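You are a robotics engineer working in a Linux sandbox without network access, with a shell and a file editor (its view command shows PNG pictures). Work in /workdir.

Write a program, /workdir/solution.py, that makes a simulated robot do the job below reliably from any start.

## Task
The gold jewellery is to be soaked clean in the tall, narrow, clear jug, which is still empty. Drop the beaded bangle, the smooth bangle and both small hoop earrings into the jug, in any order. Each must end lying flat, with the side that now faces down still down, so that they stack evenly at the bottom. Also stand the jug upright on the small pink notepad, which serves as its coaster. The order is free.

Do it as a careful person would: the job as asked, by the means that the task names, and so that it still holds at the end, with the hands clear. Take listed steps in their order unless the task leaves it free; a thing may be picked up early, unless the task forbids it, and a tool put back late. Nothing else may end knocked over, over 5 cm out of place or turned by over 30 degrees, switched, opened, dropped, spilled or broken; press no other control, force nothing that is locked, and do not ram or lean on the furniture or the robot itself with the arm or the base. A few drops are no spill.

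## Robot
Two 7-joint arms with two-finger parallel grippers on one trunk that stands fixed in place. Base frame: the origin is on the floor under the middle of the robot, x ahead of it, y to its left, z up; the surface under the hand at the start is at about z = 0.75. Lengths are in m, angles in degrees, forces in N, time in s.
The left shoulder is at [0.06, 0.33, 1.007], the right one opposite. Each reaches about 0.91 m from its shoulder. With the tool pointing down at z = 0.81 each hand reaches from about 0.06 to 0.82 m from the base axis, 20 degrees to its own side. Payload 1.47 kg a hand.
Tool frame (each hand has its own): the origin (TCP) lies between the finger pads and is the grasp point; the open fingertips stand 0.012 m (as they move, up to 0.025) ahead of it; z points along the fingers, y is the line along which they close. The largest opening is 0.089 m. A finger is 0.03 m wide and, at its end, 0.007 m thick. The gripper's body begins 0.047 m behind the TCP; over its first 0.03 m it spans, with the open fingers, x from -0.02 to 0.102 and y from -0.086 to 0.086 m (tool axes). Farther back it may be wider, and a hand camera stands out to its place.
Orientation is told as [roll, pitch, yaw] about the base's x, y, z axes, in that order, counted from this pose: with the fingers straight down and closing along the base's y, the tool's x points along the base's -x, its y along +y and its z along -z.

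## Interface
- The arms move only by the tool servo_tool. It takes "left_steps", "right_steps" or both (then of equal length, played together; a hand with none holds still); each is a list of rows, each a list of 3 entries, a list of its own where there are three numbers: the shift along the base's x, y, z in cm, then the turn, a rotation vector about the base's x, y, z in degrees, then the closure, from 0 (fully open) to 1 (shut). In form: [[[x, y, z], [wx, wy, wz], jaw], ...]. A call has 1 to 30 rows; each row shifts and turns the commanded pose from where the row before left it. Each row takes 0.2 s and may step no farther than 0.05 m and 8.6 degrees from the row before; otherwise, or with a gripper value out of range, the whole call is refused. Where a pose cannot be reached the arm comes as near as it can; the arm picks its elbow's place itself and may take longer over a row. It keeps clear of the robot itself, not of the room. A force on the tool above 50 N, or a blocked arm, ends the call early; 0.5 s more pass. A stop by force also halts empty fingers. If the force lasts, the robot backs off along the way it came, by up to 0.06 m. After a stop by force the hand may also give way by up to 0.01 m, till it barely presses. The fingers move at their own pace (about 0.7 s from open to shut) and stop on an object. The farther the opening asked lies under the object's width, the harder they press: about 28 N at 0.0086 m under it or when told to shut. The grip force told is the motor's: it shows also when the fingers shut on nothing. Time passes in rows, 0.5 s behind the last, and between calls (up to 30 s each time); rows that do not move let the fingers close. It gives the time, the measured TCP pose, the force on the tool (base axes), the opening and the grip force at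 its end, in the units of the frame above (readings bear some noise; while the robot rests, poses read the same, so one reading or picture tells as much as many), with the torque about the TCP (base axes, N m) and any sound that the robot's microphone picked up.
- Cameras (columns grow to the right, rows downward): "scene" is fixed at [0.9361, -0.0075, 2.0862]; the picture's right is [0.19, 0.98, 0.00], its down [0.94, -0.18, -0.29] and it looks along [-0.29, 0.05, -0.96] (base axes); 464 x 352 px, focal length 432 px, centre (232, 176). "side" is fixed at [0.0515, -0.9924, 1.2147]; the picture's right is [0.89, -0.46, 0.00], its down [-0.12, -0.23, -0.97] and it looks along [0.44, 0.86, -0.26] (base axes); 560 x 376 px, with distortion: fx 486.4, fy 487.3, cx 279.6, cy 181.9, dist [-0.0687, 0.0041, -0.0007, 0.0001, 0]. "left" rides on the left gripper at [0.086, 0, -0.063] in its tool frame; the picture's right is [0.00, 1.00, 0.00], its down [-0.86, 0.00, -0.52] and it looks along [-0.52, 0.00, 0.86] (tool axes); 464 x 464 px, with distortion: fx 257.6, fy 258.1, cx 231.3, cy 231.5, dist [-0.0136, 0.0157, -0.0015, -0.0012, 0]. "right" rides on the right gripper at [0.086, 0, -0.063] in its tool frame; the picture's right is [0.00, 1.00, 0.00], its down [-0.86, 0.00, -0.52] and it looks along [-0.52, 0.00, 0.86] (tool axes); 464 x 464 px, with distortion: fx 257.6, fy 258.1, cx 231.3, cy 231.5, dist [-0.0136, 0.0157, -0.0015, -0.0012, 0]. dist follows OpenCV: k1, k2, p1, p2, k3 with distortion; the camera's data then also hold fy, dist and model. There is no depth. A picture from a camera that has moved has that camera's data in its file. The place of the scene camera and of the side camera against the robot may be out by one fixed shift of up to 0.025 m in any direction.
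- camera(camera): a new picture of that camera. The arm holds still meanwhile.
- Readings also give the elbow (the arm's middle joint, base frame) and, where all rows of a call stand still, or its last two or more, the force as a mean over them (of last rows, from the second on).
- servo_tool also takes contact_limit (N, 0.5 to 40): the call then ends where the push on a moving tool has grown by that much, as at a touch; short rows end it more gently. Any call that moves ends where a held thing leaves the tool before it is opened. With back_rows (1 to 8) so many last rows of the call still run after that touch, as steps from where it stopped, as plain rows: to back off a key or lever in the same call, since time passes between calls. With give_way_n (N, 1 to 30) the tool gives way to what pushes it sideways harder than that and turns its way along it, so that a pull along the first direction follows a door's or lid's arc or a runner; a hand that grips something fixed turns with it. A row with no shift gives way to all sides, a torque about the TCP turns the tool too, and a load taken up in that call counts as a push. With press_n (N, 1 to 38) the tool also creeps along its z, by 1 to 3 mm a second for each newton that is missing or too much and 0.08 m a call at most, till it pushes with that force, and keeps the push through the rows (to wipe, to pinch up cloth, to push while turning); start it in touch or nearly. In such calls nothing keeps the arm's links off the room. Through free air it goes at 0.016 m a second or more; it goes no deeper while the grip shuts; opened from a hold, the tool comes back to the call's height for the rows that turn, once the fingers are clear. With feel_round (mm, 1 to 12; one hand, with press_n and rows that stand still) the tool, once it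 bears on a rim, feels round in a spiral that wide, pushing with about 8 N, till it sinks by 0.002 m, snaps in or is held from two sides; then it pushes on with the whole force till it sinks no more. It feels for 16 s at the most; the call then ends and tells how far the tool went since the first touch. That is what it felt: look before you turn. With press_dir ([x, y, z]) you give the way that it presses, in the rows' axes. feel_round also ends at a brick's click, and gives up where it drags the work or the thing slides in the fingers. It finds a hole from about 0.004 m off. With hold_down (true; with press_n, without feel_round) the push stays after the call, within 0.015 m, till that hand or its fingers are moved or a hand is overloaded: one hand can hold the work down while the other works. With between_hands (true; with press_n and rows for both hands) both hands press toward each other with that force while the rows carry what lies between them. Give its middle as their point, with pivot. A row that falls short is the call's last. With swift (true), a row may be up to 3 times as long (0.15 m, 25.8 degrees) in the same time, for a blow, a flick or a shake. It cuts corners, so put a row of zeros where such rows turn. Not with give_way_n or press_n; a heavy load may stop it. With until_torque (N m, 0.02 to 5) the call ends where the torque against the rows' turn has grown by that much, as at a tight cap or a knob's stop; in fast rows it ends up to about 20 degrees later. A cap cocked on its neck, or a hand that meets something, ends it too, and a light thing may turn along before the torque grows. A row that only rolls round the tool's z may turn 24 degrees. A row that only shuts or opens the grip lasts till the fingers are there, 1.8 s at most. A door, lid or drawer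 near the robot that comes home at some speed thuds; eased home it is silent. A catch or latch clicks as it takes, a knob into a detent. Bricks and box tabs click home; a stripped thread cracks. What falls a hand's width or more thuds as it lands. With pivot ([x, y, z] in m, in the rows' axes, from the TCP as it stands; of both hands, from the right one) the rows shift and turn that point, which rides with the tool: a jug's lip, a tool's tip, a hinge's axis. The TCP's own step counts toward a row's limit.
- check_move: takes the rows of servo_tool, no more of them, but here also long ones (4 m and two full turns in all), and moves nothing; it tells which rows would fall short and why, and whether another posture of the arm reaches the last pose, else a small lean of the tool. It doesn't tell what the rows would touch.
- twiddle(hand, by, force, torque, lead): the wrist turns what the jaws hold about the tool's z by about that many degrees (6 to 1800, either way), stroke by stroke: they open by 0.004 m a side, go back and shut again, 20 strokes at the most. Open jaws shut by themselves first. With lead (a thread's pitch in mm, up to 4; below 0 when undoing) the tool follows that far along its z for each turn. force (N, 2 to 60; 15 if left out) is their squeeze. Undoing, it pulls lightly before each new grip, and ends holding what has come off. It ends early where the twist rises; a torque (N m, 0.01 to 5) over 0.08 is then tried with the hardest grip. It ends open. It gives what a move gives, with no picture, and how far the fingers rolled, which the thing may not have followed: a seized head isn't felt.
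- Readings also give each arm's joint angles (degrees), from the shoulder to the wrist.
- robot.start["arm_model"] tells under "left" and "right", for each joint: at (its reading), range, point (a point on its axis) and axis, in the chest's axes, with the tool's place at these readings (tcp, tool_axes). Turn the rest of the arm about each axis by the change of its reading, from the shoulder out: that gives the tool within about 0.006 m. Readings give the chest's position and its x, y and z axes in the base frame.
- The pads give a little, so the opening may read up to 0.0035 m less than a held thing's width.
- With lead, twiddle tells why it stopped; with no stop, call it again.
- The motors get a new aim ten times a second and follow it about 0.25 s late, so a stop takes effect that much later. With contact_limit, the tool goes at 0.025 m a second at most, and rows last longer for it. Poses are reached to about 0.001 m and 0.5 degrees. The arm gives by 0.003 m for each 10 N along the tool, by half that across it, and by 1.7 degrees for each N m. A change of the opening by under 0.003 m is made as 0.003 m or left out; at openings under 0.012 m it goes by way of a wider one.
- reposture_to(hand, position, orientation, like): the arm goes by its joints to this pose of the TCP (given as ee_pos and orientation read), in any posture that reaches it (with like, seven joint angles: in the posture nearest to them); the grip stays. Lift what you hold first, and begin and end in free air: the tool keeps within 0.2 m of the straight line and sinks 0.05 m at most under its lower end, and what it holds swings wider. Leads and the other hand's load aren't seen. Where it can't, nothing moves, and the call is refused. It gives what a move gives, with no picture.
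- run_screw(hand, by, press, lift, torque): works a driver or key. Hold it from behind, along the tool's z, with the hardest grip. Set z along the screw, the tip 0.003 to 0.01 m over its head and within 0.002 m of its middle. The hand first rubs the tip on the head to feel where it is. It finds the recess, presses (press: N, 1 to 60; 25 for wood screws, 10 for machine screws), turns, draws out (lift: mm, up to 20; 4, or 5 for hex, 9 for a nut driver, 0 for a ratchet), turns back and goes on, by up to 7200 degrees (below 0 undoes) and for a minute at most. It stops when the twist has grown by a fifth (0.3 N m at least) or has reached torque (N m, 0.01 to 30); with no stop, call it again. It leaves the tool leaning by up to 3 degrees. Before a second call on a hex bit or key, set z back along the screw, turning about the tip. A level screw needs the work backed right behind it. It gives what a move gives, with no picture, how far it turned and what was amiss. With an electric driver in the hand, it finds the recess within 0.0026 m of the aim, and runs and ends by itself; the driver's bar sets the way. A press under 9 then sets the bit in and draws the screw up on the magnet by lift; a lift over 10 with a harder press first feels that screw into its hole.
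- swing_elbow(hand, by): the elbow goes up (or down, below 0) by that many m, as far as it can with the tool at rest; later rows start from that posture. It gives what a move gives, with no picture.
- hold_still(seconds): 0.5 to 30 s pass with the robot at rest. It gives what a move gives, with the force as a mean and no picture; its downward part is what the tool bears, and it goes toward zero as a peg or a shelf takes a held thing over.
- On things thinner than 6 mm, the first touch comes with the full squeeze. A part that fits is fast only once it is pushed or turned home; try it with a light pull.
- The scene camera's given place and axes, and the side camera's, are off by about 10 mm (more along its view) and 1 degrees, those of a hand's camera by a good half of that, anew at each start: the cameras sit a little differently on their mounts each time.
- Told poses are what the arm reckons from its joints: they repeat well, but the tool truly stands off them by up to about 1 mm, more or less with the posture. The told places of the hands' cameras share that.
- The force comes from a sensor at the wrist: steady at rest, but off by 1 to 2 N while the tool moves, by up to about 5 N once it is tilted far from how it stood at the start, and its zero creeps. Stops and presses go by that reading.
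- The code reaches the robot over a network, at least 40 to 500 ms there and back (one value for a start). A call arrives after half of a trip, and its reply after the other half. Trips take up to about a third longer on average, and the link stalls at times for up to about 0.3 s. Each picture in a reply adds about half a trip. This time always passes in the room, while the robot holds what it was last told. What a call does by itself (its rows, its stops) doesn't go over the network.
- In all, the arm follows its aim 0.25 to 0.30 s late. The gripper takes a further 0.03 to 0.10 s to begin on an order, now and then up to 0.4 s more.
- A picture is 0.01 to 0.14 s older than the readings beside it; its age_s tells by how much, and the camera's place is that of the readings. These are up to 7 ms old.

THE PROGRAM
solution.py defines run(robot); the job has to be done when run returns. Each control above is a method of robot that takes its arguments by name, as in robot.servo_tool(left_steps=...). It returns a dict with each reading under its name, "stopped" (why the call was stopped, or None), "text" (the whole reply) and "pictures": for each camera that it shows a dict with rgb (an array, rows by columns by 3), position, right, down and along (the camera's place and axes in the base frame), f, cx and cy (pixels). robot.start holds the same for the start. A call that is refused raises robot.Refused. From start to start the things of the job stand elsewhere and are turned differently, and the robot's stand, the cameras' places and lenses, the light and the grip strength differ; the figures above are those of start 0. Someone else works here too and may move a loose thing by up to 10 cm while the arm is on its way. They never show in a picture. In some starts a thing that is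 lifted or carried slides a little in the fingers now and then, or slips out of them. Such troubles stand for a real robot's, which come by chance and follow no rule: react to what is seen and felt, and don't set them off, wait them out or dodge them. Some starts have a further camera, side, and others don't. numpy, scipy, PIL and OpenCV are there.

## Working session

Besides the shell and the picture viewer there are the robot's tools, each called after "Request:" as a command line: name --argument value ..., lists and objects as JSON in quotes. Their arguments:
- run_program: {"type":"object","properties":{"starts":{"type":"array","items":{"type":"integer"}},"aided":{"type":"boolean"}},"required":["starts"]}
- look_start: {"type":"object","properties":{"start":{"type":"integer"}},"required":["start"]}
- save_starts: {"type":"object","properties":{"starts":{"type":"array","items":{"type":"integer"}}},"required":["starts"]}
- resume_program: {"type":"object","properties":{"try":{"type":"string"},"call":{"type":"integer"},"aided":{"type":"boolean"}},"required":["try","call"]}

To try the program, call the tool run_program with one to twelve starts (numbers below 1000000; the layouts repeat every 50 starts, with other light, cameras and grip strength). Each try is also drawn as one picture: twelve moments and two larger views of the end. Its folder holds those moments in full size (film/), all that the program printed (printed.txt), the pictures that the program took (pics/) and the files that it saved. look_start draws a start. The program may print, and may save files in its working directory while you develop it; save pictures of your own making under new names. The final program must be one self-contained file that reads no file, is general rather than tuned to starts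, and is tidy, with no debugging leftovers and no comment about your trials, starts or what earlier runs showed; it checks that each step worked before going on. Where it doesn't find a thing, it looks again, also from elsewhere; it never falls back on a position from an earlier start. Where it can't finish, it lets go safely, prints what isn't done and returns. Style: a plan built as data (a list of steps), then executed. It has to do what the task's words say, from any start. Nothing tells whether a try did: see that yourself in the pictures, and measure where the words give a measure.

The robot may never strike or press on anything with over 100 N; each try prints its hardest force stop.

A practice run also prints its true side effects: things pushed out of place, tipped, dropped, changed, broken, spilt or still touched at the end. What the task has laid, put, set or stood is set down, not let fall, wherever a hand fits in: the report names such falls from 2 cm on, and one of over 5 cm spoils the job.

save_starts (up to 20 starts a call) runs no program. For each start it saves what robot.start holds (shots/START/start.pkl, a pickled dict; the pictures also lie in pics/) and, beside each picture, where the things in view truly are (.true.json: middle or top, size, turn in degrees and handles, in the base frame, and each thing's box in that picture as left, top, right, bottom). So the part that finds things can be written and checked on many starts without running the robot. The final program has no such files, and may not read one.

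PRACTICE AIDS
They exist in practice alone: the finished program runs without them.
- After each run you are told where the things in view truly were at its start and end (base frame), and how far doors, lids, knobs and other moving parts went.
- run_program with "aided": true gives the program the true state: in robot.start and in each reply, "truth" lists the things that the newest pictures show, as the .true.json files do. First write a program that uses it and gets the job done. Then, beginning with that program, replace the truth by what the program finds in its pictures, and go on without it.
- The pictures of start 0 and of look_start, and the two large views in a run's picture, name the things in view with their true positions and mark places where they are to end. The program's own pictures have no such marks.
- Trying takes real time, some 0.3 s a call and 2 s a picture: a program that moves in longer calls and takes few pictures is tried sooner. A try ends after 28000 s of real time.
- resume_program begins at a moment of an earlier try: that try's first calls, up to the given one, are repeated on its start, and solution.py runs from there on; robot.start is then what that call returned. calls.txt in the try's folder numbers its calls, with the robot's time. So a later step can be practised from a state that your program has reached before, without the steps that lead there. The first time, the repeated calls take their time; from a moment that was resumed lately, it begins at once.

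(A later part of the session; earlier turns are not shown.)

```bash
        return sorted(pieces, key=lambda piece: -len(piece.sightings) - piece.quality)[:count]

    def all_found(self):
        return bool(self.jug and self.pad) and len(self.on_table(EARRING) + self.on_table(SMOOTH)) == len(self.wanted)

    def survey(self):
        """Look over the table afresh, from one place after another, till everything is found."""
        self.pieces, self.jug, self.pad, self.free = [], None, None, FreeSpace()
        for count, (name, eye, side, lean) in enumerate(LOOKOUTS, 1):
            arm, axes = getattr(self, name), tool_axes(side, lean)
            self.take_turn(arm)
            arm.swing(np.array(eye) - axes @ CAMERA_AT, axes)
            self.take_in(self.cameras.look(arm))
            if count >= 3:
                self.cameras.calibrate()
                if self.all_found():
                    break

    def inspect_jug(self, arm, z=RIM_Z):
        """Measure the jug from above, trying other viewpoints if need be; gives the picture."""
        if self.jug is None:
            raise StepFailed('the jug was not found')
        for aside in ((-0.01, 0, 0), (-0.07, 0, 0), (0, -0.06, 0), (0, 0.06, 0)):
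            view = self.look_down(arm, self.jug.centre, RIM_Z + 0.19, np.array(aside))
            seen = find_jug(view, self.jug.centre, 0.12, z=z)
            if seen is None:
                continue
            moved = apart(seen.centre, self.jug.centre) > 0.03
            self.jug = self.follow_up(self.jug, seen, view, 0.01) if z == RIM_Z else seen
            self.cameras.calibrate()
            if seen.facing is not None and not moved:
                return view
        raise StepFailed('the jug was not seen clearly from above')

    def flat_things(self):
        """Discs round the pieces and the pad, which lie low on the table."""
        discs = [(piece.centre, piece.kind.outer + 0.014) for piece in self.pieces]
        return discs + ([(self.pad.centre, 0.085)] if self.pad else [])

    # Bringing the jug within reach of both hands.

    def jug_is_handy(self):
        jug = self.jug
        if not (jug and self.pad) or jug.facing is None:
            return False
        pieces = self.on_table(EARRING) + self.on_table(SMOOTH)
        if pieces and not 0.35 < apart(jug.centre, self.left.shoulder) < 0.672:
            return False
        if any(apart(piece.centre, jug.centre) < 0.2 and not self.plan_pick(piece) for piece in pieces):
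            return False
        return plan_carry(self.right, jug.centre, jug.facing, self.pad) is not None

    def spots_for_jug(self):
        """Bare places within the left hand's reach, the best first."""
        jug, pieces = self.jug, self.on_table(EARRING) + self.on_table(SMOOTH)
        depth_of = self.free.intrusion(self.flat_things() + [(jug.centre, 0.13)])
        spots = []
        for spot in level_grid(np.array([0.52, -0.05, TABLE]), 0.16, 0.02).reshape(-1, 3):
            if not 0.42 < apart(spot, self.left.shoulder) < 0.65 or apart(spot, self.pad.centre) < 0.15:
                continue
            gaps = np.array([apart(spot, piece.centre) - piece.kind.outer for piece in pieces] + [1])
            way = np.linspace(jug.centre, spot, 8)
            crossing = sum(max(0, 0.06 + radius - min(apart(place, centre) for place in way))
                           for centre, radius in self.flat_things())
            if gaps.min() > 0.085 and depth_of(spot + 0.085 * SPOKES[::6]).max() < 0.012:
                spots.append((np.maximum(0.2 - gaps, 0).sum() + crossing + 0.1 * apart(spot, jug.centre)
                              + 0.5 * max(0, 0.55 - apart(spot, self.right.shoulder)), spot))
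        return [spot for _, spot in sorted(spots, key=lambda entry: entry[0])]

    def stage_jug(self):
        """Unless it stands well, set the jug where it can be filled and then taken by its handle."""
        if self.jug_is_handy():
            return
        if self.pad is None:
            raise StepFailed('the notepad was not found')
        self.inspect_jug(self.right)
        if self.jug_is_handy():
            return
        for spot, askew in itertools.product(self.spots_for_jug()[:24:3], (20, 50, 0, 80)):
            facing = self.right.bearing_of(spot) + 180 + askew
            if all(plan_carry(self.right, spot + off * heading(facing), facing, self.pad) for off in (-0.015, 0.015)):
                for arm in (self.right, self.left):
                    poses = plan_pinch(arm, self.jug, spot, facing)
                    if poses:
                        self.move_by_rim(arm, poses)
                        self.jug = Thing('jug', at_height(spot, RIM_Z), wrap(facing))
                        self.jug.centre = self.jug.centre + 0.011 * heading(bearing(poses[-1][0] - spot))
                        self.inspect_jug(arm)
                        return
        raise StepFailed('there is no way to move the jug to a free place')

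    def move_by_rim(self, arm, poses):
        start, axes = poses[0]
        self.take_turn(arm)
        arm.swing(start + 0.045 * UP, axes)
        arm.jaws(0.045)
        if arm.feel_to(start - 0.03 * UP, 4, 0.005):
            raise StepFailed('the fingers met something at the rim')
        unloaded = arm.load()
        try:
            if not 0.003 < arm.jaws(0) < 0.013:
                raise StepFailed('the rim was missed')
            arm.go(start, pace=0.01)
            if arm.load() - unloaded < 5:
                raise StepFailed('the jug did not come up')
            arm.follow(poses[1:], pace=0.025)
        finally:
            arm.feel_to(at_height(arm.position, start[2] - 0.036), 6, 0.003)
            arm.jaws(0.04)
            arm.rise(start[2] + 0.045)

    # Dropping the jewellery.

    def plan_pick(self, piece):
        """The way to take a piece that keeps the hand best clear of everything else, or None."""
        opening = min(OPEN, 2 * piece.kind.outer + 0.012)
        tips, body = hand_points(opening)
        depth_of = self.free.intrusion(self.flat_things() + [(self.jug.centre, 0.075)])
        others = [other for other in self.pieces if other is not piece and apart(other.centre, piece.centre) > 0.015]
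        for arm in (self.left, self.right):
            picks = []
            for side, lean in itertools.product(range(0, 360, 15), (0, 10, -10, 20, -20, 28, 36)):
                pick = Pick(0.0, arm, tool_axes(side, lean), opening)
                tcp = pick.tcp(piece, opening)
                low, high = tcp + tips @ pick.axes.T, tcp + body @ pick.axes.T
                gap = jug_clearance(np.vstack([low, high]), self.jug)
                if gap < 0.008:
                    continue
                near = [np.linalg.norm(low[:, :2] - other.centre[:2], axis=1).min() - other.kind.outer for other in others]
                pick.cost = (0.002 * abs(lean) + 0.00005 * abs(wrap(side - arm.bearing_of(piece.centre)))
                             + 2 * max(0, 0.04 - gap) + 10 * sum(max(0, 0.008 - clear) for clear in near)
                             + 2 * depth_of(low).sum() + 0.5 * depth_of(high).sum()
                             + sum(0.1 for place, axes in self.blocked if apart(place, piece.centre) < 0.01
                                   and np.linalg.norm(turn_between(axes, pick.axes)) < 35))
                picks.append(pick)
            for pick in sorted(picks, key=lambda pick: pick.cost):
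                tcp = pick.tcp(piece, opening)
                if arm.reaches(pick.axes, tcp - 0.003 * UP, at_height(tcp, 1.03)):
                    return pick
        return None

    def sight_piece(self, arm, piece):
        """Look at a piece again and make sure that it, and the jug if in view, have not moved."""
        view = self.cameras.look(arm)
        seen = fit_ring(view, piece.kind, piece.centre)
        if seen is None or apart(seen.centre, piece.centre) > 0.009:
            raise StepFailed(f'the {piece.kind.name} is no longer where it was')
        self.follow_up(piece, seen, view, 0.009)
        piece.facing = seen.facing
        self.cameras.calibrate()
        return view, seen

    def grip_lightly(self, arm, piece):
        """Feel the piece's width with a full squeeze, then hold it with a few newtons only.

        A hard squeeze flicks a piece as it is let go, and it would turn over as it falls.
        """
        width = arm.jaws(0)
        if not -0.008 < width - 2 * piece.kind.outer < 0.005:
            raise StepFailed(f'the fingers missed the {piece.kind.name}')
        under = 0.0008
        for _ in range(6):
            arm.jaws(width + 0.005)
            arm.jaws(width - under)
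            force = arm.read('finger_force')
            if 1.5 <= force <= 9:
                break
            under += 0.0002 if force < 1.5 else -0.00015

    def pick_up(self, piece, pick):
        """Take a piece and lift it a little; gives its centre in the tool's frame."""
        arm = pick.arm
        self.take_turn(arm)
        arm.swing(at_height(pick.tcp(piece, pick.opening), 1.03), pick.axes)
        arm.jaws(pick.opening)
        view, _ = self.sight_piece(arm, piece)
        jug = find_jug(view, piece.centre, 0.2)
        if jug and apart(jug.centre, self.jug.centre) > 0.02:
            raise StepFailed('the jug has moved')
        arm.go(pick.tcp(piece, pick.opening) + 0.11 * UP, pick.axes)
        touched = arm.feel_to(pick.tcp(piece, pick.opening) + 0.024 * UP, 4, 0.005)
        if not touched:
            view, seen = self.sight_piece(arm, piece)
            piece.centre = (piece.centre + seen.centre) / 2
            ground = pick.tcp(piece, pick.opening)
            arm.go(ground + 0.018 * UP, pick.axes)
            arm.feel_to(ground - 0.006 * UP, 3, 0.002)
            touched = arm.position[2] > ground[2] + 0.003
        if touched:
            self.blocked.append((piece.centre, pick.axes))
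            raise StepFailed(f'the hand met something above the {piece.kind.name}')
        # The fingertips come forward as they close; they are to end just on the table.
        growth = tip_ahead(2 * piece.kind.outer - 0.002) - tip_ahead(pick.opening)
        arm.go(arm.position - pick.axes[:, 2] * (growth - 0.0007), pick.axes)
        self.grip_lightly(arm, piece)
        grip = (piece.centre - arm.position) @ pick.axes * [1, 0, 1]
        arm.go(arm.position + 0.016 * UP, pick.axes, pace=0.008)
        return grip

    def see_held(self, arm, piece, grip):
        """Look at the piece in the fingers; gives the picture, its centre and its tilt."""
        view = self.cameras.look(arm)
        axes = arm.orientation
        held = fit_held(view, piece.kind, arm.position + axes @ grip, axes[:, 1])
        if held is None or apart(held[0], arm.position + axes @ grip) > 0.007:
            raise StepFailed(f'the {piece.kind.name} slipped')
        return view, *held

    def plan_release(self, arm, piece, axes, grip):
        """The hand's axes over the jug and the piece's offset from the jug's axis.

        The earrings go to opposite sides, gap outward, so that the bangles lie evenly on them.
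        """
        opposite = None
        if piece.kind is EARRING and self.first_earring is not None:
            opposite = self.first_earring + self.jug.facing + 180
        best = 0 if opposite is None else wrap(opposite - piece.facing)
        for spin in sorted(best + np.arange(-180, 180, 10), key=lambda spin: abs(spin - best)):
            offset = 0.022 * heading(piece.facing + spin if opposite is None else opposite) * (piece.kind is EARRING)
            turned = turn(spin * UP) @ axes
            tcp = self.jug.centre + offset - turned @ grip
            if playable(arm, [(tcp + 0.04 * UP, turned), (tcp, turned)]):
                return turned, offset
        raise StepFailed('the jug is out of reach')

    def let_fall(self, arm, piece, grip, axes, offset):
        """Hold the piece level in the mouth of the jug and open the fingers."""
        height = RIM_Z + 0.002 + piece.kind.thick / 2
        arm.swing(at_height(self.jug.centre + offset, height + 0.035) - axes @ grip, axes)
        for look in range(4):
            view, centre, tilt = self.see_held(arm, piece, grip)
            jug = find_jug(view, self.jug.centre, 0.03, 0.3)
            if jug is None or abs(tilt) > 12:
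                raise StepFailed('the jug has moved' if jug is None else f'the {piece.kind.name} hangs askew')
            shift = at_height(jug.centre + offset, height) - centre
            if look and np.linalg.norm(shift) < (0.0015 if look == 1 else 0.003):
                arm.jaws(OPEN)
                if piece.kind is EARRING and self.first_earring is None:
                    self.first_earring = bearing(offset) - self.jug.facing
                return
            target = arm.position + shift
            arm.follow([(at_height(target, max(target[2], arm.position[2] - 0.02)), axes), (target, axes), (target, axes)], 0.015)
        raise StepFailed(f'the {piece.kind.name} could not be centred')

    def put_back(self, arm, position, axes):
        """Set whatever the fingers may still hold down where it was taken."""
        if apart(arm.position, position) > 0.01:
            arm.rise(1.03)
            arm.swing(at_height(position, 1.03), axes)
        arm.go(position, axes)
        arm.feel_to(position - 0.022 * UP, 3, 0.002)
        arm.jaws(min(OPEN, arm.opening + 0.012))

    def drop(self, kind):
        """Take a piece of this kind from the table and drop it flat into the jug."""
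        self.stage_jug()
        pieces = self.on_table(kind)
        if not pieces:
            raise StepFailed(f'no {kind.name} was found on the table')
        piece = max(pieces, key=lambda piece: (piece.kind is kind, apart(piece.centre, self.left.shoulder)))
        pick = self.plan_pick(piece)
        if pick is None:
            raise StepFailed(f'the {kind.name} cannot be reached')
        arm = pick.arm
        grip = self.pick_up(piece, pick)
        origin = arm.position
        try:
            if abs(self.see_held(arm, piece, grip)[2]) > 8:
                raise StepFailed(f'the {kind.name} hangs askew')
            axes, offset = self.plan_release(arm, piece, pick.axes, grip)
            arm.go(at_height(origin, 1.02), pick.axes, pace=0.045)
            self.let_fall(arm, piece, grip, axes, offset)
        except StepFailed:
            self.put_back(arm, origin, pick.axes)
            raise
        self.pieces.remove(piece)

    def dropped(self, kind):
        """Whether the gold on the jug's floor has grown by a piece of this kind."""
        view = self.inspect_jug(self.left)
        gold = gold_area(view, self.jug)
        if gold < self.gold + 0.25 * 2 * np.pi * kind.radius * kind.thick:
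            return False
        self.gold = gold
        self.wanted.remove(kind)
        if len(self.wanted) == 3:
            for ring in find_rings(view, self.jug.centre, 0.03, JUG_FLOOR):
                if apart(ring.centre, self.jug.centre) < 0.045:
                    self.first_earring = bearing(ring.centre - self.jug.centre) - self.jug.facing
        return True

    # Standing the jug on the notepad.

    def grip_handle(self, arm, grip, axes):
        """Reach so far past the handle that it lies behind the pads and the tips prop the jug's wall."""
        outward = heading(self.jug.facing)
        arm.swing(grip + 0.09 * UP + 0.012 * outward, axes)
        arm.jaws(0.055)
        for deeper in (0, 0.004, 0.008):
            if deeper == 0 and arm.feel_to(grip + 0.012 * UP + 0.012 * outward, 4, 0.005):
                raise StepFailed('the hand met something above the handle')
            arm.feel_to(grip - deeper * outward, 4, 0.003)
            width = arm.jaws(0)
            if 0.007 < width < 0.019:
                return
            arm.jaws(0.055)
        raise StepFailed('the handle was missed')

    def stand_jug(self):
        """Carry the jug low over the table by its handle and set it down on the middle of the pad."""
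        arm = self.right
        if self.jug is None or self.pad is None:
            raise StepFailed('the jug or the notepad was not found')
        self.stage_jug()
        pad = find_pad(self.look_down(arm, self.pad.centre, 1.16), self.pad.centre, 0.12)
        self.pad = pad or self.pad
        self.inspect_jug(arm)
        poses = plan_carry(arm, self.jug.centre, self.jug.facing, self.pad)
        if poses is None:
            raise StepFailed('the handle cannot be reached')
        (start, axes), (end, end_axes) = poses[0], poses[-1]
        self.grip_handle(arm, start - 0.025 * UP, axes)
        try:
            unloaded = arm.load()
            arm.go(start, axes, pace=0.008)
            if arm.load() < 6.5:
                raise StepFailed('the jug did not come up')
            arm.follow(poses[1:], pace=0.02)
            pad = find_pad(self.cameras.look(arm), self.pad.centre, 0.11)
            if pad and apart(pad.centre, self.pad.centre) > 0.012:
                arm.go(end + pad.centre - self.pad.centre, end_axes, pace=0.015)
                self.pad = pad
            self.jug = Thing('jug', at_height(self.pad.centre, RIM_Z), bearing(-end_axes[:, 0]))
        finally:
            arm.feel_to(at_height(arm.position, start[2] - 0.031), 6, 0.002)
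            arm.jaws(0.06)
            arm.go(arm.position + 0.012 * UP - 0.012 * heading(bearing(arm.orientation[:, 0])), pace=0.01)
            arm.rise(start[2] + 0.075)

    def stands_on_pad(self):
        view = self.inspect_jug(self.right, RIM_Z + PAD_Z - TABLE)
        pad = find_pad(view, self.pad.centre, 0.05) or self.pad
        return apart(self.jug.centre, pad.centre) < 0.018

    def clear_hands(self):
        for arm in (self.right, self.left):
            arm.rise()
            self.park(arm)

    def hands_are_clear(self):
        return all(arm.position[2] > CLEAR_Z for arm in (self.left, self.right))


# ---------------------------------------------------------------- the plan

@dataclass
class Step:
    name: str
    action: object
    check: object
    arguments: tuple = ()


PLAN = [
    Step('find the jug, the notepad and the jewellery', Job.survey, Job.all_found),
    Step('bring the jug within reach', Job.stage_jug, Job.jug_is_handy),
    Step('drop the first hoop earring into the jug', Job.drop, Job.dropped, (EARRING,)),
    Step('drop the second hoop earring into the jug', Job.drop, Job.dropped, (EARRING,)),
    Step('drop the smooth bangle into the jug', Job.drop, Job.dropped, (SMOOTH,)),
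    Step('drop the beaded bangle into the jug', Job.drop, Job.dropped, (BEADED,)),
    Step('stand the jug on the notepad', Job.stand_jug, Job.stands_on_pad),
    Step('take the hands away', Job.clear_hands, Job.hands_are_clear),
]
ATTEMPTS = 5


def carry_out(job, step):
    """Try a step till its check passes, looking over the table anew before each new attempt."""
    for attempt in range(ATTEMPTS):
        try:
            if attempt:
                job.survey()
            step.action(job, *step.arguments)
        except StepFailed as failure:
            print(f'{step.name}: {failure}')
        try:
            if step.check(job, *step.arguments):
                return True
        except StepFailed as failure:
            print(f'{step.name}: {failure}')
    return False


def run(robot):
    job = Job(robot)
    for step in PLAN:
        if not carry_out(job, step):
            print(f'Not done: {step.name}.')
E
cat > dev/trace.py <<'E'

# ---- development trace (not part of the final program)
import pickle, time as _time
_LOG=[]; _T={}; _S={'elbow':0}
def _truth(rd):
    t=rd.get('truth')
    if t is None: return
    t=t['things'] if isinstance(t,dict) else t
    for n in {u['name'] for u in t}: _T[n]=[u for u in t if u['name']==n]
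_N={EARRING:'hoop earring',SMOOTH:'plain bangle',BEADED:'beaded bangle'}
def _near(p):
    c=[u for n in _N.values() for u in _T.get(n,[])]
    return min(c,key=lambda u:np.linalg.norm(np.array(u['centre'])-p)) if c else None
def _jug():
    if 'water jug' not in _T: return None
    j=_T['water jug'][0]; return np.array([*j['centre'][:2],RIM_Z])-.024*heading(j['yaw']),j['yaw'],j['tilt']
def _mm(v): return ','.join(f'{x*1000:.0f}' for x in v)
def _w(*a): _LOG.append(' '.join(map(str,a))); open('trace.txt','w').write('\n'.join(_LOG)+'\n')
def _wrap(cls,name,after=None,before=None):
    f=getattr(cls,name)
    def g(self,*a,**k):
        if before: before(self,*a,**k)
        r=f(self,*a,**k)
        if after: after(self,r,*a,**k)
        return r
    setattr(cls,name,g)
    for st in PLAN:
        if st.action is f: st.action=g
        if st.check is f: st.check=g
def _note(arm,r,reply):
    _truth(reply); _S['t']=reply['time']; _S['elbow']=max(_S['elbow'],reply['left_elbow'][1] if reply['time']>12 else 0)
    if r and 'changed by' not in r and not('left the tool' in r and arm.position[2]<.79 and arm.opening>arm.width-.0005): _w('   stop',reply['time'],arm.name,r[:70],arm.position)
    if 'sound' in reply.get('text','') or 'heard' in reply.get('text',''): _S['snd']=reply['text'][-200:]
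_wrap(Arm,'note',_note)
_PICS=[]
def _look(c,v,arm):
    _PICS.append(dict(time=_S['t'],arm=arm.name,pos=arm.position,axes=arm.orientation,w=arm.width,mount=v.mount.copy(),truth=dict(_T),eye=np.array(v.picture['position']))); pickle.dump(_PICS,open('looks.pkl','wb'))
_wrap(Cameras,'look',_look)
def _survey(j,r):
    _w('survey t',_S['t'],'views',len(j.free.sights),[f"{p.kind.name[0]}{len(p.sightings)}({_mm((p.centre-_near(p.centre)['centre'])[:2]) if _near(p.centre) else p.centre.round(2)})" for p in j.pieces],'jug',j.jug and j.jug.centre[:2].round(3),j.jug and j.jug.facing and round(j.jug.facing),'pad',j.pad and j.pad.centre[:2].round(3))
_wrap(Job,'survey',_survey)
_wrap(Job,'move_by_rim',lambda j,r,arm,poses:_w('rim',arm.name,'t',_S['t'],poses[0][0].round(2),poses[-1][0].round(2),len(poses)))
def _insp(j,v,arm,z=RIM_Z):
    t=_jug()
    if t: _w('  jug',arm.name,'err',_mm((j.jug.centre-t[0])[:2]),round(wrap(j.jug.facing-t[1])),f'q{j.jug.quality:.2f} gold {gold_area(v,j.jug)*1e6:.0f}')
_wrap(Job,'inspect_jug',_insp)
def _pick(j,piece,pick):
    _w('pick',piece.kind.name,piece.centre[:2].round(3),pick.arm.name,f'side {bearing(pick.axes[:,0]):.0f} lean {np.degrees(np.arcsin(pick.axes[2,0])):.0f} cost {pick.cost:.3f} t',_S['t'])
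_wrap(Job,'pick_up',before=_pick)
def _sight(j,r,arm,piece):
    v,s=r; t=_near(piece.centre)
    _w('  sight',*(('ba',_mm((piece.centre-t['centre'])[:2]),'seen',_mm((s.centre-t['centre'])[:2]),round(wrap(s.facing-t['yaw'])) if piece.kind is EARRING else '','tilt',t['tilt']) if t else ()),s.kind.name[:2],f'q{s.quality:.2f}',f'post {post_side(v,s):.3f}' if piece.kind is EARRING else '')
_wrap(Job,'sight_piece',_sight)
def _gl0(j,arm,piece): _S['g']=[]
def _jaws(arm,w,o):
    if 'g' in _S and o<w+.001: _S['g'].append(f"{w*1000:.1f}/{float(arm.read('finger_force')):.1f}")
_wrap(Arm,'jaws',_jaws)
_wrap(Job,'grip_lightly',lambda j,r,arm,p:_w('  grip',*_S.pop('g'),'z',arm.position[2],'Fz',arm.read('contact_force')[2]),_gl0)
def _held(j,r,arm,piece,grip):
    t=_near(r[1]); jg=_jug()
    _w('  held t',_S['t'],f'tilt {r[2]:.1f} off',_mm((r[1]-arm.position-arm.orientation@grip)@arm.orientation),*(('err',_mm(r[1]-t['centre']),'true tilt',t['tilt'],'from jug',_mm((np.array(t['centre'])-jg[0])) if jg else '') if t else ()))
_wrap(Job,'see_held',_held)
def _inside():
    jg=_jug()
    if not jg: return ''
    return ' '.join(f"{n[0]}({_mm((np.array(t['centre'])-jg[0])[:2])},{(t['centre'][2]-.758)*1000:.0f})t{t['tilt']}" for n in _N.values() for t in _T.get(n,[]) if apart(t['centre'],jg[0])<.06)
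_wrap(Job,'dropped',lambda j,r,k:_w('dropped',r,'t',_S['t'],_inside()))
_wrap(Job,'grip_handle',lambda j,r,arm,g,a:_w('handle w',arm.width,'off',_mm(arm.position-g),arm.read('joint angles').round()))
def _stands(j,r):
    jg=_jug(); _w('stands',r,'t',_S['t'],*(('jug-pad',_mm((jg[0]-_T['spiral notepad'][0]['centre'])[:2]),'tilt',jg[2]) if jg and 'spiral notepad' in _T else ()),_inside())
_wrap(Job,'stands_on_pad',_stands)
_run=run; _print=print
def print(*a): _w('!!',_S.get('t'),*a); _print(*a)
def run(robot):
    _truth(robot.start); _run(robot); _w('elbow',_S['elbow'],'cpu',round(_time.process_time()))
    if 'truth' in robot.start: _print([l for l in _LOG if l.startswith('stands')][-1:])
E
cat > build.sh <<'E'
#!/bin/bash
cd /workdir; cat src/a_base.py src/b_vision.py src/c_task.py "$@" > solution.py; python3 -c "import ast;ast.parse(open('solution.py').read())" && wc -l solution.py
E
chmod +x build.sh; ./build.sh dev/trace.py
cat > dev/p1.py <<'E'
import sys,glob,time,pickle; sys.path[:0]=['/workdir','/workdir/dev']
from vis import load
from truth import things,start
exec(open('src/a_base.py').read()+open('src/b_vision.py').read()+open('src/c_task.py').read())
for s in [0,1,3,7,11,17,18,22,25,31,34,4]:
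    class R: start=start(s)
    j=Job(R); fs=[f for f in sorted(glob.glob(f'runs/027_start{s}/pics/*.png')) if '000_' not in f][:6]
    if s==0:
        for n,e,sd,l in LOOKOUTS: A=tool_axes(sd,l); print(n,e,getattr(j,n).posture(np.array(e)-A@CAMERA_AT,A) is not None,end='; ')
        print()
    for f in fs: j.take_in(View(load(f),j.cameras.mounts['left' if 'left' in f else 'right']))
    j.cameras.calibrate(); t=time.time()
    if not j.pad: j.pad=Thing('pad',np.array([t for t in things(s) if t['name']=='spiral notepad'][0]['centre']))
    h=j.jug_is_handy(); line=f'{s} found {j.all_found()} handy {h} {j.jug.centre[:2].round(2)} {j.jug.facing:.0f} {time.time()-t:.1f}s'; t=time.time()
    if not h:
        j.inspect_jug=lambda *a:None; j.move_by_rim=lambda arm,p:print('  rim',arm.name,len(p),np.degrees(np.arcsin(p[0][1][2,0])).round(),end=' ')
        try: j.stage_jug(); line+=f' -> {j.jug.centre[:2].round(2)} {j.jug.facing:.0f} {time.time()-t:.1f}s {j.jug_is_handy()}'
        except StepFailed as e: line+=str(e)
    print(line); t=time.time(); line='    '
    for p in j.on_table(EARRING)+j.on_table(SMOOTH):
        k=j.plan_pick(p); line+=f'{p.kind.name[0]}{p.centre[:2].round(2)} '+(f'{k.arm.name[0]} {bearing(k.axes[:,0]):.0f}/{np.degrees(np.arcsin(k.axes[2,0])):.0f} c{k.cost:.2f}; ' if k else 'None ')
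    print(line,f'{time.time()-t:.1f}s')
E
python3 dev/p1.py
```

```text
1224 solution.py
left (0.52, 0.04, 1.4) True; left (0.5, 0.02, 1.2) True; left (0.52, 0.3, 1.2) True; right (0.66, -0.1, 1.3) True; left (0.36, 0.14, 1.25) True; left (0.62, 0.08, 1.2) True; right (0.42, -0.22, 1.32) True; right (0.7, -0.25, 1.25) True; 
  rim right 8 0.0 0 found True handy False [ 0.65 -0.12] 5 0.0s -> [ 0.59 -0.06] -132 0.8s True
    h[0.42 0.13] l -0/-20 c0.05; h[0.51 0.31] l -30/0 c0.02; b[0.64 0.21] l -135/-10 c0.04; s[0.42 0.28] l -15/-20 c0.04;  1.4s
1 found True handy True [0.37 0.09] -45 0.3s
    h[0.4  0.22] l 75/-20 c0.04; h[0.24 0.15] l 30/0 c0.38; b[0.47 0.33] l -135/-10 c0.07; s[0.29 0.37] l -30/-20 c0.14;  0.8s
  rim right 5 0.0 3 found True handy False [ 0.6  -0.18] -62 0.0s -> [ 0.53 -0.12] -134 0.2s True
    h[0.65 0.08] l -30/0 c0.00; h[0.64 0.28] l -105/-20 c0.09; b[0.64 0.19] l -120/0 c0.02; s[0.46 0.28] l -75/0 c0.10;  0.7s
  rim right 10 0.0 7 found True handy False [ 0.26 -0.01] 80 0.1s -> [ 0.53 -0.08] -133 0.7s True
    h[0.47 0.12] l -30/0 c0.00; h[0.39 0.13] l -30/0 c0.00; b[0.43 0.23] l -15/0 c0.00; s[0.27 0.34] l -15/-20 c0.19;  0.9s
  rim right 5 0.0 11 found True handy False [ 0.61 -0.17] 177 0.0s -> [ 0.49 -0.15] -107 0.6s True
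    h[ 0.39 -0.03] l -0/-20 c0.18; h[0.65 0.2 ] l -135/-20 c0.05; s[0.56 0.08] l -30/0 c0.00; s[0.56 0.2 ] l -15/0 c0.00;  0.9s
  rim right 2 0.0 17 found True handy False [0.44 0.08] -138 0.2s -> [ 0.53 -0.04] -127 0.8s True
    h[0.63 0.24] l -105/-20 c0.05; h[0.53 0.33] l -150/0 c0.03; s[0.53 0.22] l -15/0 c0.00; b[0.62 0.32] l -135/-20 c0.16;  1.0s
  rim right 4 0.0 18 found True handy False [ 0.69 -0.17] -94 0.0s -> [ 0.55 -0.06] -133 0.3s True
    h[0.57 0.15] l -15/0 c0.00; h[0.73 0.25] l 15/36 c0.33; b[0.67 0.27] l -165/-20 c0.17; s[0.45 0.19] l -0/-20 c0.05;  0.7s
  rim right 2 0.0 22 found True handy False [0.61 0.05] -140 10.9s -> [0.55 0.  ] -125 20.1s True
    h[0.76 0.02] l -45/28 c0.06; h[0.51 0.3 ] l -75/-10 c0.03; b[0.62 0.24] l -135/-20 c0.05; s[0.4  0.28] l 135/36 c0.19;  3.5s
25 found True handy True [ 0.59 -0.05] 108 0.3s
    h[ 0.45 -0.01] l -105/0 c0.07; h[0.52 0.34] l -120/-20 c0.05; b[0.6  0.15] l 90/0 c0.01; s[0.42 0.28] l -0/-20 c0.04;  1.1s
  rim right 9 0.0 31 found True handy False [0.43 0.06] 94 0.0s -> [0.47 0.05] -116 0.3s True
    h[0.49 0.27] l 0/0 c0.00; h[0.86 0.14] l -0/36 c0.19; b[0.59 0.3 ] l -135/-20 c0.05; s[0.47 0.36] l -75/-10 c0.04;  1.2s
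  rim right 9 0.0 34 found True handy False [ 0.39 -0.15] -8 0.0s -> [ 0.57 -0.08] -133 0.3s True
    h[0.61 0.16] l -60/0 c0.00; h[0.37 0.38] l -75/-20 c0.07; b[0.41 0.25] l -15/0 c0.00; s[0.26 0.36] l -15/-20 c0.28;  1.0s
4 found True handy True [0.66 0.05] -175 0.3s
    h[0.68 0.25] l -135/-20 c0.23; h[0.37 0.23] l -15/-20 c0.19; s[0.48 0.2 ] l -15/0 c0.00; b[0.6  0.22] l -120/0 c0.02;  1.1s
```

```bash
cd /workdir; ls; wc -l src/*.py dev/*.py; cat build.sh; cat src/a_base.py
```

```text
build.sh
dev
montage.py
pics
runs
shots
solution.py
src
start0
truth.py
   221 src/a_base.py
   356 src/b_vision.py
   571 src/c_task.py
    40 dev/drop.py
    61 dev/drop2.py
    25 dev/e1.py
    14 dev/e10.py
    10 dev/e11.py
    12 dev/e12.py
    12 dev/e13.py
    11 dev/e14.py
    26 dev/e15.py
     9 dev/e16.py
    23 dev/e17.py
    20 dev/e2.py
    14 dev/e3.py
    41 dev/e4.py
    22 dev/e5.py
     8 dev/e6.py
     9 dev/e7.py
     7 dev/e8.py
     9 dev/e9.py
    19 dev/f1.py
    16 dev/f2.py
    29 dev/hull.py
    45 dev/jug1.py
    35 dev/jug2.py
    19 dev/mj1.py
     7 dev/mj2.py
    22 dev/p1.py
    52 dev/t1.py
    51 dev/t2.py
    76 dev/trace.py
    19 dev/v1.py
    26 dev/v2.py
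    24 dev/v3.py
    24 dev/v4.py
    22 dev/vis.py
    72 dev/xlib.py
  2079 total
#!/bin/bash
cd /workdir; cat src/a_base.py src/b_vision.py src/c_task.py "$@" > solution.py; python3 -c "import ast;ast.parse(open('solution.py').read())" && wc -l solution.py
"""Drop two hoop earrings and two bangles flat into a jug, then stand the jug on a notepad.

The left arm carries the jewellery and the right arm carries the jug. Everything is found in
the pictures of the two hand cameras, whose mounts are calibrated on the way.
Lengths are in metres, angles in degrees and forces in newtons.
"""
import itertools
from dataclasses import dataclass, field

import cv2
import numpy as np
from scipy import ndimage
from scipy.optimize import least_squares
from scipy.spatial.transform import Rotation

TABLE = 0.75
UP = np.array([0.0, 0.0, 1.0])

# The robot.
OPEN = 0.0889
TOOL_DOWN = np.diag([-1.0, 1.0, -1.0])
CAMERA_AT = np.array([0.086, 0.0, -0.063])
WRIST_REACH = 0.642
ELBOW_OUT = {'left': 0.34, 'right': 0.55}
CLEAR_Z = 1.06


class StepFailed(Exception):
    """A step did not work; it may be tried again after a new look."""


# ---------------------------------------------------------------- geometry

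def heading(angle):
    return np.array([np.cos(np.radians(angle)), np.sin(np.radians(angle)), 0.0])


def bearing(vector):
    return float(np.degrees(np.arctan2(vector[1], vector[0])))


def wrap(angle):
    return (angle + 180.0) % 360.0 - 180.0


def apart(a, b):
    """Distance as seen from above."""
    return float(np.hypot(a[0] - b[0], a[1] - b[1]))


def at_height(point, z):
    return np.array([point[0], point[1], z])


def turn(vector):
    """Rotation matrix of a rotation vector in degrees."""
    return cv2.Rodrigues(np.radians(np.asarray(vector, float)))[0]


def turn_between(start, end):
    return Rotation.from_matrix(end @ start.T).as_rotvec(degrees=True)


def tool_axes(side, lean=0.0, toward=None):
    """Fingers down with the camera out to the bearing `side`, then leant toward a bearing."""
    toward = side if toward is None else toward
    return turn(lean * heading(toward - 90)) @ turn(side * UP) @ np.diag([1.0, -1.0, -1.0])


def tip_ahead(opening):
    """How far the fingertips stand ahead of the TCP; the fingers swing on links."""
    swing = 0.0355 - (OPEN - opening) / 2
    return float(np.sqrt(0.055 ** 2 - swing ** 2)) - 0.030


# ---------------------------------------------------------------- arms

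class Arm:
    """One arm: its kinematics, its readings and its moves."""

    def __init__(self, robot, readings, name):
        self.robot, self.readings, self.name = robot, readings, name
        self.outward = 1 if name == 'left' else -1
        model = robot.start['arm_model'][name]
        self.chest = np.array(robot.start['chest position'], float)
        self.joints_at = np.array(model['at'])
        self.points = np.array(model['point'])
        self.axes = np.array([np.divide(axis, np.linalg.norm(axis)) for axis in model['axis']])
        self.tcp = np.array(model['tcp'])
        self.tool = Rotation.from_matrix(np.array(model['tool_axes']).T).as_matrix()
        self.low, self.high = np.array(model['range']).T + [[6], [-6]]
        self.low[3] = 30
        self.shoulder = self.points[0] + self.chest
        self.opening = OPEN

    def read(self, key):
        return np.array(self.readings[f'{self.name}_{key}'], float)

    @property
    def position(self):
        return self.read('ee_pos')

    @property
    def orientation(self):
        return Rotation.from_euler('xyz', self.read('orientation'), degrees=True).as_matrix() @ TOOL_DOWN

    @property
    def width(self):
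        return float(self.read('grip_width'))

    def bearing_of(self, point):
        return bearing(np.asarray(point)[:2] - self.shoulder[:2])

    def chain(self, joints):
        """Tool position and axes, and each joint's point and axis, at these joint angles."""
        rotation, shift, points, axes = np.eye(3), self.chest, [], []
        for point, axis, angle in zip(self.points, self.axes, joints - self.joints_at):
            points.append(rotation @ point + shift)
            axes.append(rotation @ axis)
            rotation = rotation @ turn(axis * angle)
            shift = points[-1] - rotation @ point
        return rotation @ self.tcp + shift, rotation @ self.tool, np.array(points), np.array(axes)

    def posture(self, position, axes):
        """Joint angles for a pose, with the elbow up and tucked in, or None if out of reach."""
        azimuth = self.bearing_of(position)
        roll = wrap(bearing(axes[:, 1]) + 90 - azimuth)
        joints = np.array([-azimuth * self.outward, 10, 0, 100, 0, 70, roll * self.outward])
        joints = np.clip(joints, self.low, self.high)
        for tucked in (False, True):
            for _ in range(30):
                reached, held, points, spins = self.chain(joints)
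                elbow_over = points[3, 1] * self.outward - ELBOW_OUT[self.name]
                error = np.r_[position - reached, 0.2 * np.radians(turn_between(held, axes)),
                              -elbow_over if tucked else -0.2 * np.radians(joints[2])]
                if np.abs(error).max() < 3e-4:
                    break
                slopes = np.zeros((7, 7))
                slopes[:3], slopes[3:6] = np.cross(spins, reached - points).T, 0.2 * spins.T
                if tucked:
                    slopes[6, :3] = np.cross(spins[:3], points[3] - points[:3])[:, 1] * self.outward
                else:
                    slopes[6, 2] = 0.2
                step = np.degrees(np.linalg.solve(slopes.T @ slopes + 1e-5 * np.eye(7), slopes.T @ error))
                joints = np.clip(joints + step / max(1, np.abs(step).max() / 25), self.low, self.high)
            else:
                return None
            if np.linalg.norm(points[4] - self.shoulder) > WRIST_REACH:
                return None
            if elbow_over < 1e-3:
                return joints
        return None

    def reaches(self, axes, *positions):
        return all(self.posture(position, axes) is not None for position in positions)

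    def note(self, reply):
        self.readings.update(reply)
        return reply['stopped']

    def play(self, rows, **options):
        """Run (shift, turn) rows at the present opening; gives the reason of a stop, if any."""
        closure = float(np.clip(1 - self.opening / OPEN, 0, 1))
        steps = [[(100 * shift).tolist(), spin.tolist(), closure] for shift, spin in rows]
        for first in range(0, len(steps), 30):
            stop = self.note(self.robot.servo_tool(**{f'{self.name}_steps': steps[first:first + 30]}, **options))
            if stop:
                return stop
        return None

    def rows_through(self, poses, pace, spin_pace=8.0):
        rows, (position, axes) = [], (self.position, self.orientation)
        for next_position, next_axes in poses:
            shift, spin = next_position - position, turn_between(axes, next_axes)
            count = int(np.ceil(max(np.linalg.norm(shift) / pace, np.linalg.norm(spin) / spin_pace, 1)))
            rows += [(shift / count, spin / count)] * count
            position, axes = next_position, next_axes
        return rows

    def follow(self, poses, pace=0.04):
        """Go in straight lines through poses."""
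        stop = self.play(self.rows_through(poses, pace))
        if stop or np.linalg.norm(self.position - poses[-1][0]) > 0.012:
            raise StepFailed(f'the {self.name} arm fell short: {stop or "out of reach"}')

    def go(self, position, axes=None, pace=0.04):
        self.follow([(position, self.orientation if axes is None else axes)], pace)

    def feel_to(self, position, limit, pace=0.004):
        """Go slowly toward a position; tells whether something was touched on the way."""
        return self.play(self.rows_through([(position, self.orientation)], pace), contact_limit=limit) is not None

    def rise(self, z=CLEAR_Z):
        if self.position[2] < z - 0.005:
            self.play(self.rows_through([(at_height(self.position, z), self.orientation)], 0.04))

    def swing(self, position, axes):
        """Go by the joints to a pose in free air."""
        joints = self.posture(position, axes)
        if joints is None:
            raise StepFailed(f'the {self.name} arm cannot reach {np.round(position, 2)}')
        angles = Rotation.from_matrix(axes @ TOOL_DOWN).as_euler('xyz', degrees=True)
        try:
            stop = self.note(self.robot.reposture_to(hand=self.name, position=position.tolist(),
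                                                     orientation=angles.tolist(), like=joints.tolist()))
        except self.robot.Refused as refusal:
            stop = str(refusal)
        if stop:
            raise StepFailed(f'the {self.name} arm fell short: {stop}')

    def jaws(self, opening):
        """Set the opening and give the width that is reached."""
        self.opening = opening
        self.play([(np.zeros(3), np.zeros(3))])
        return self.width

    def load(self):
        """The downward force on the tool at rest."""
        self.note(self.robot.hold_still(seconds=0.5))
        return -float(self.read('contact_force')[2])
```

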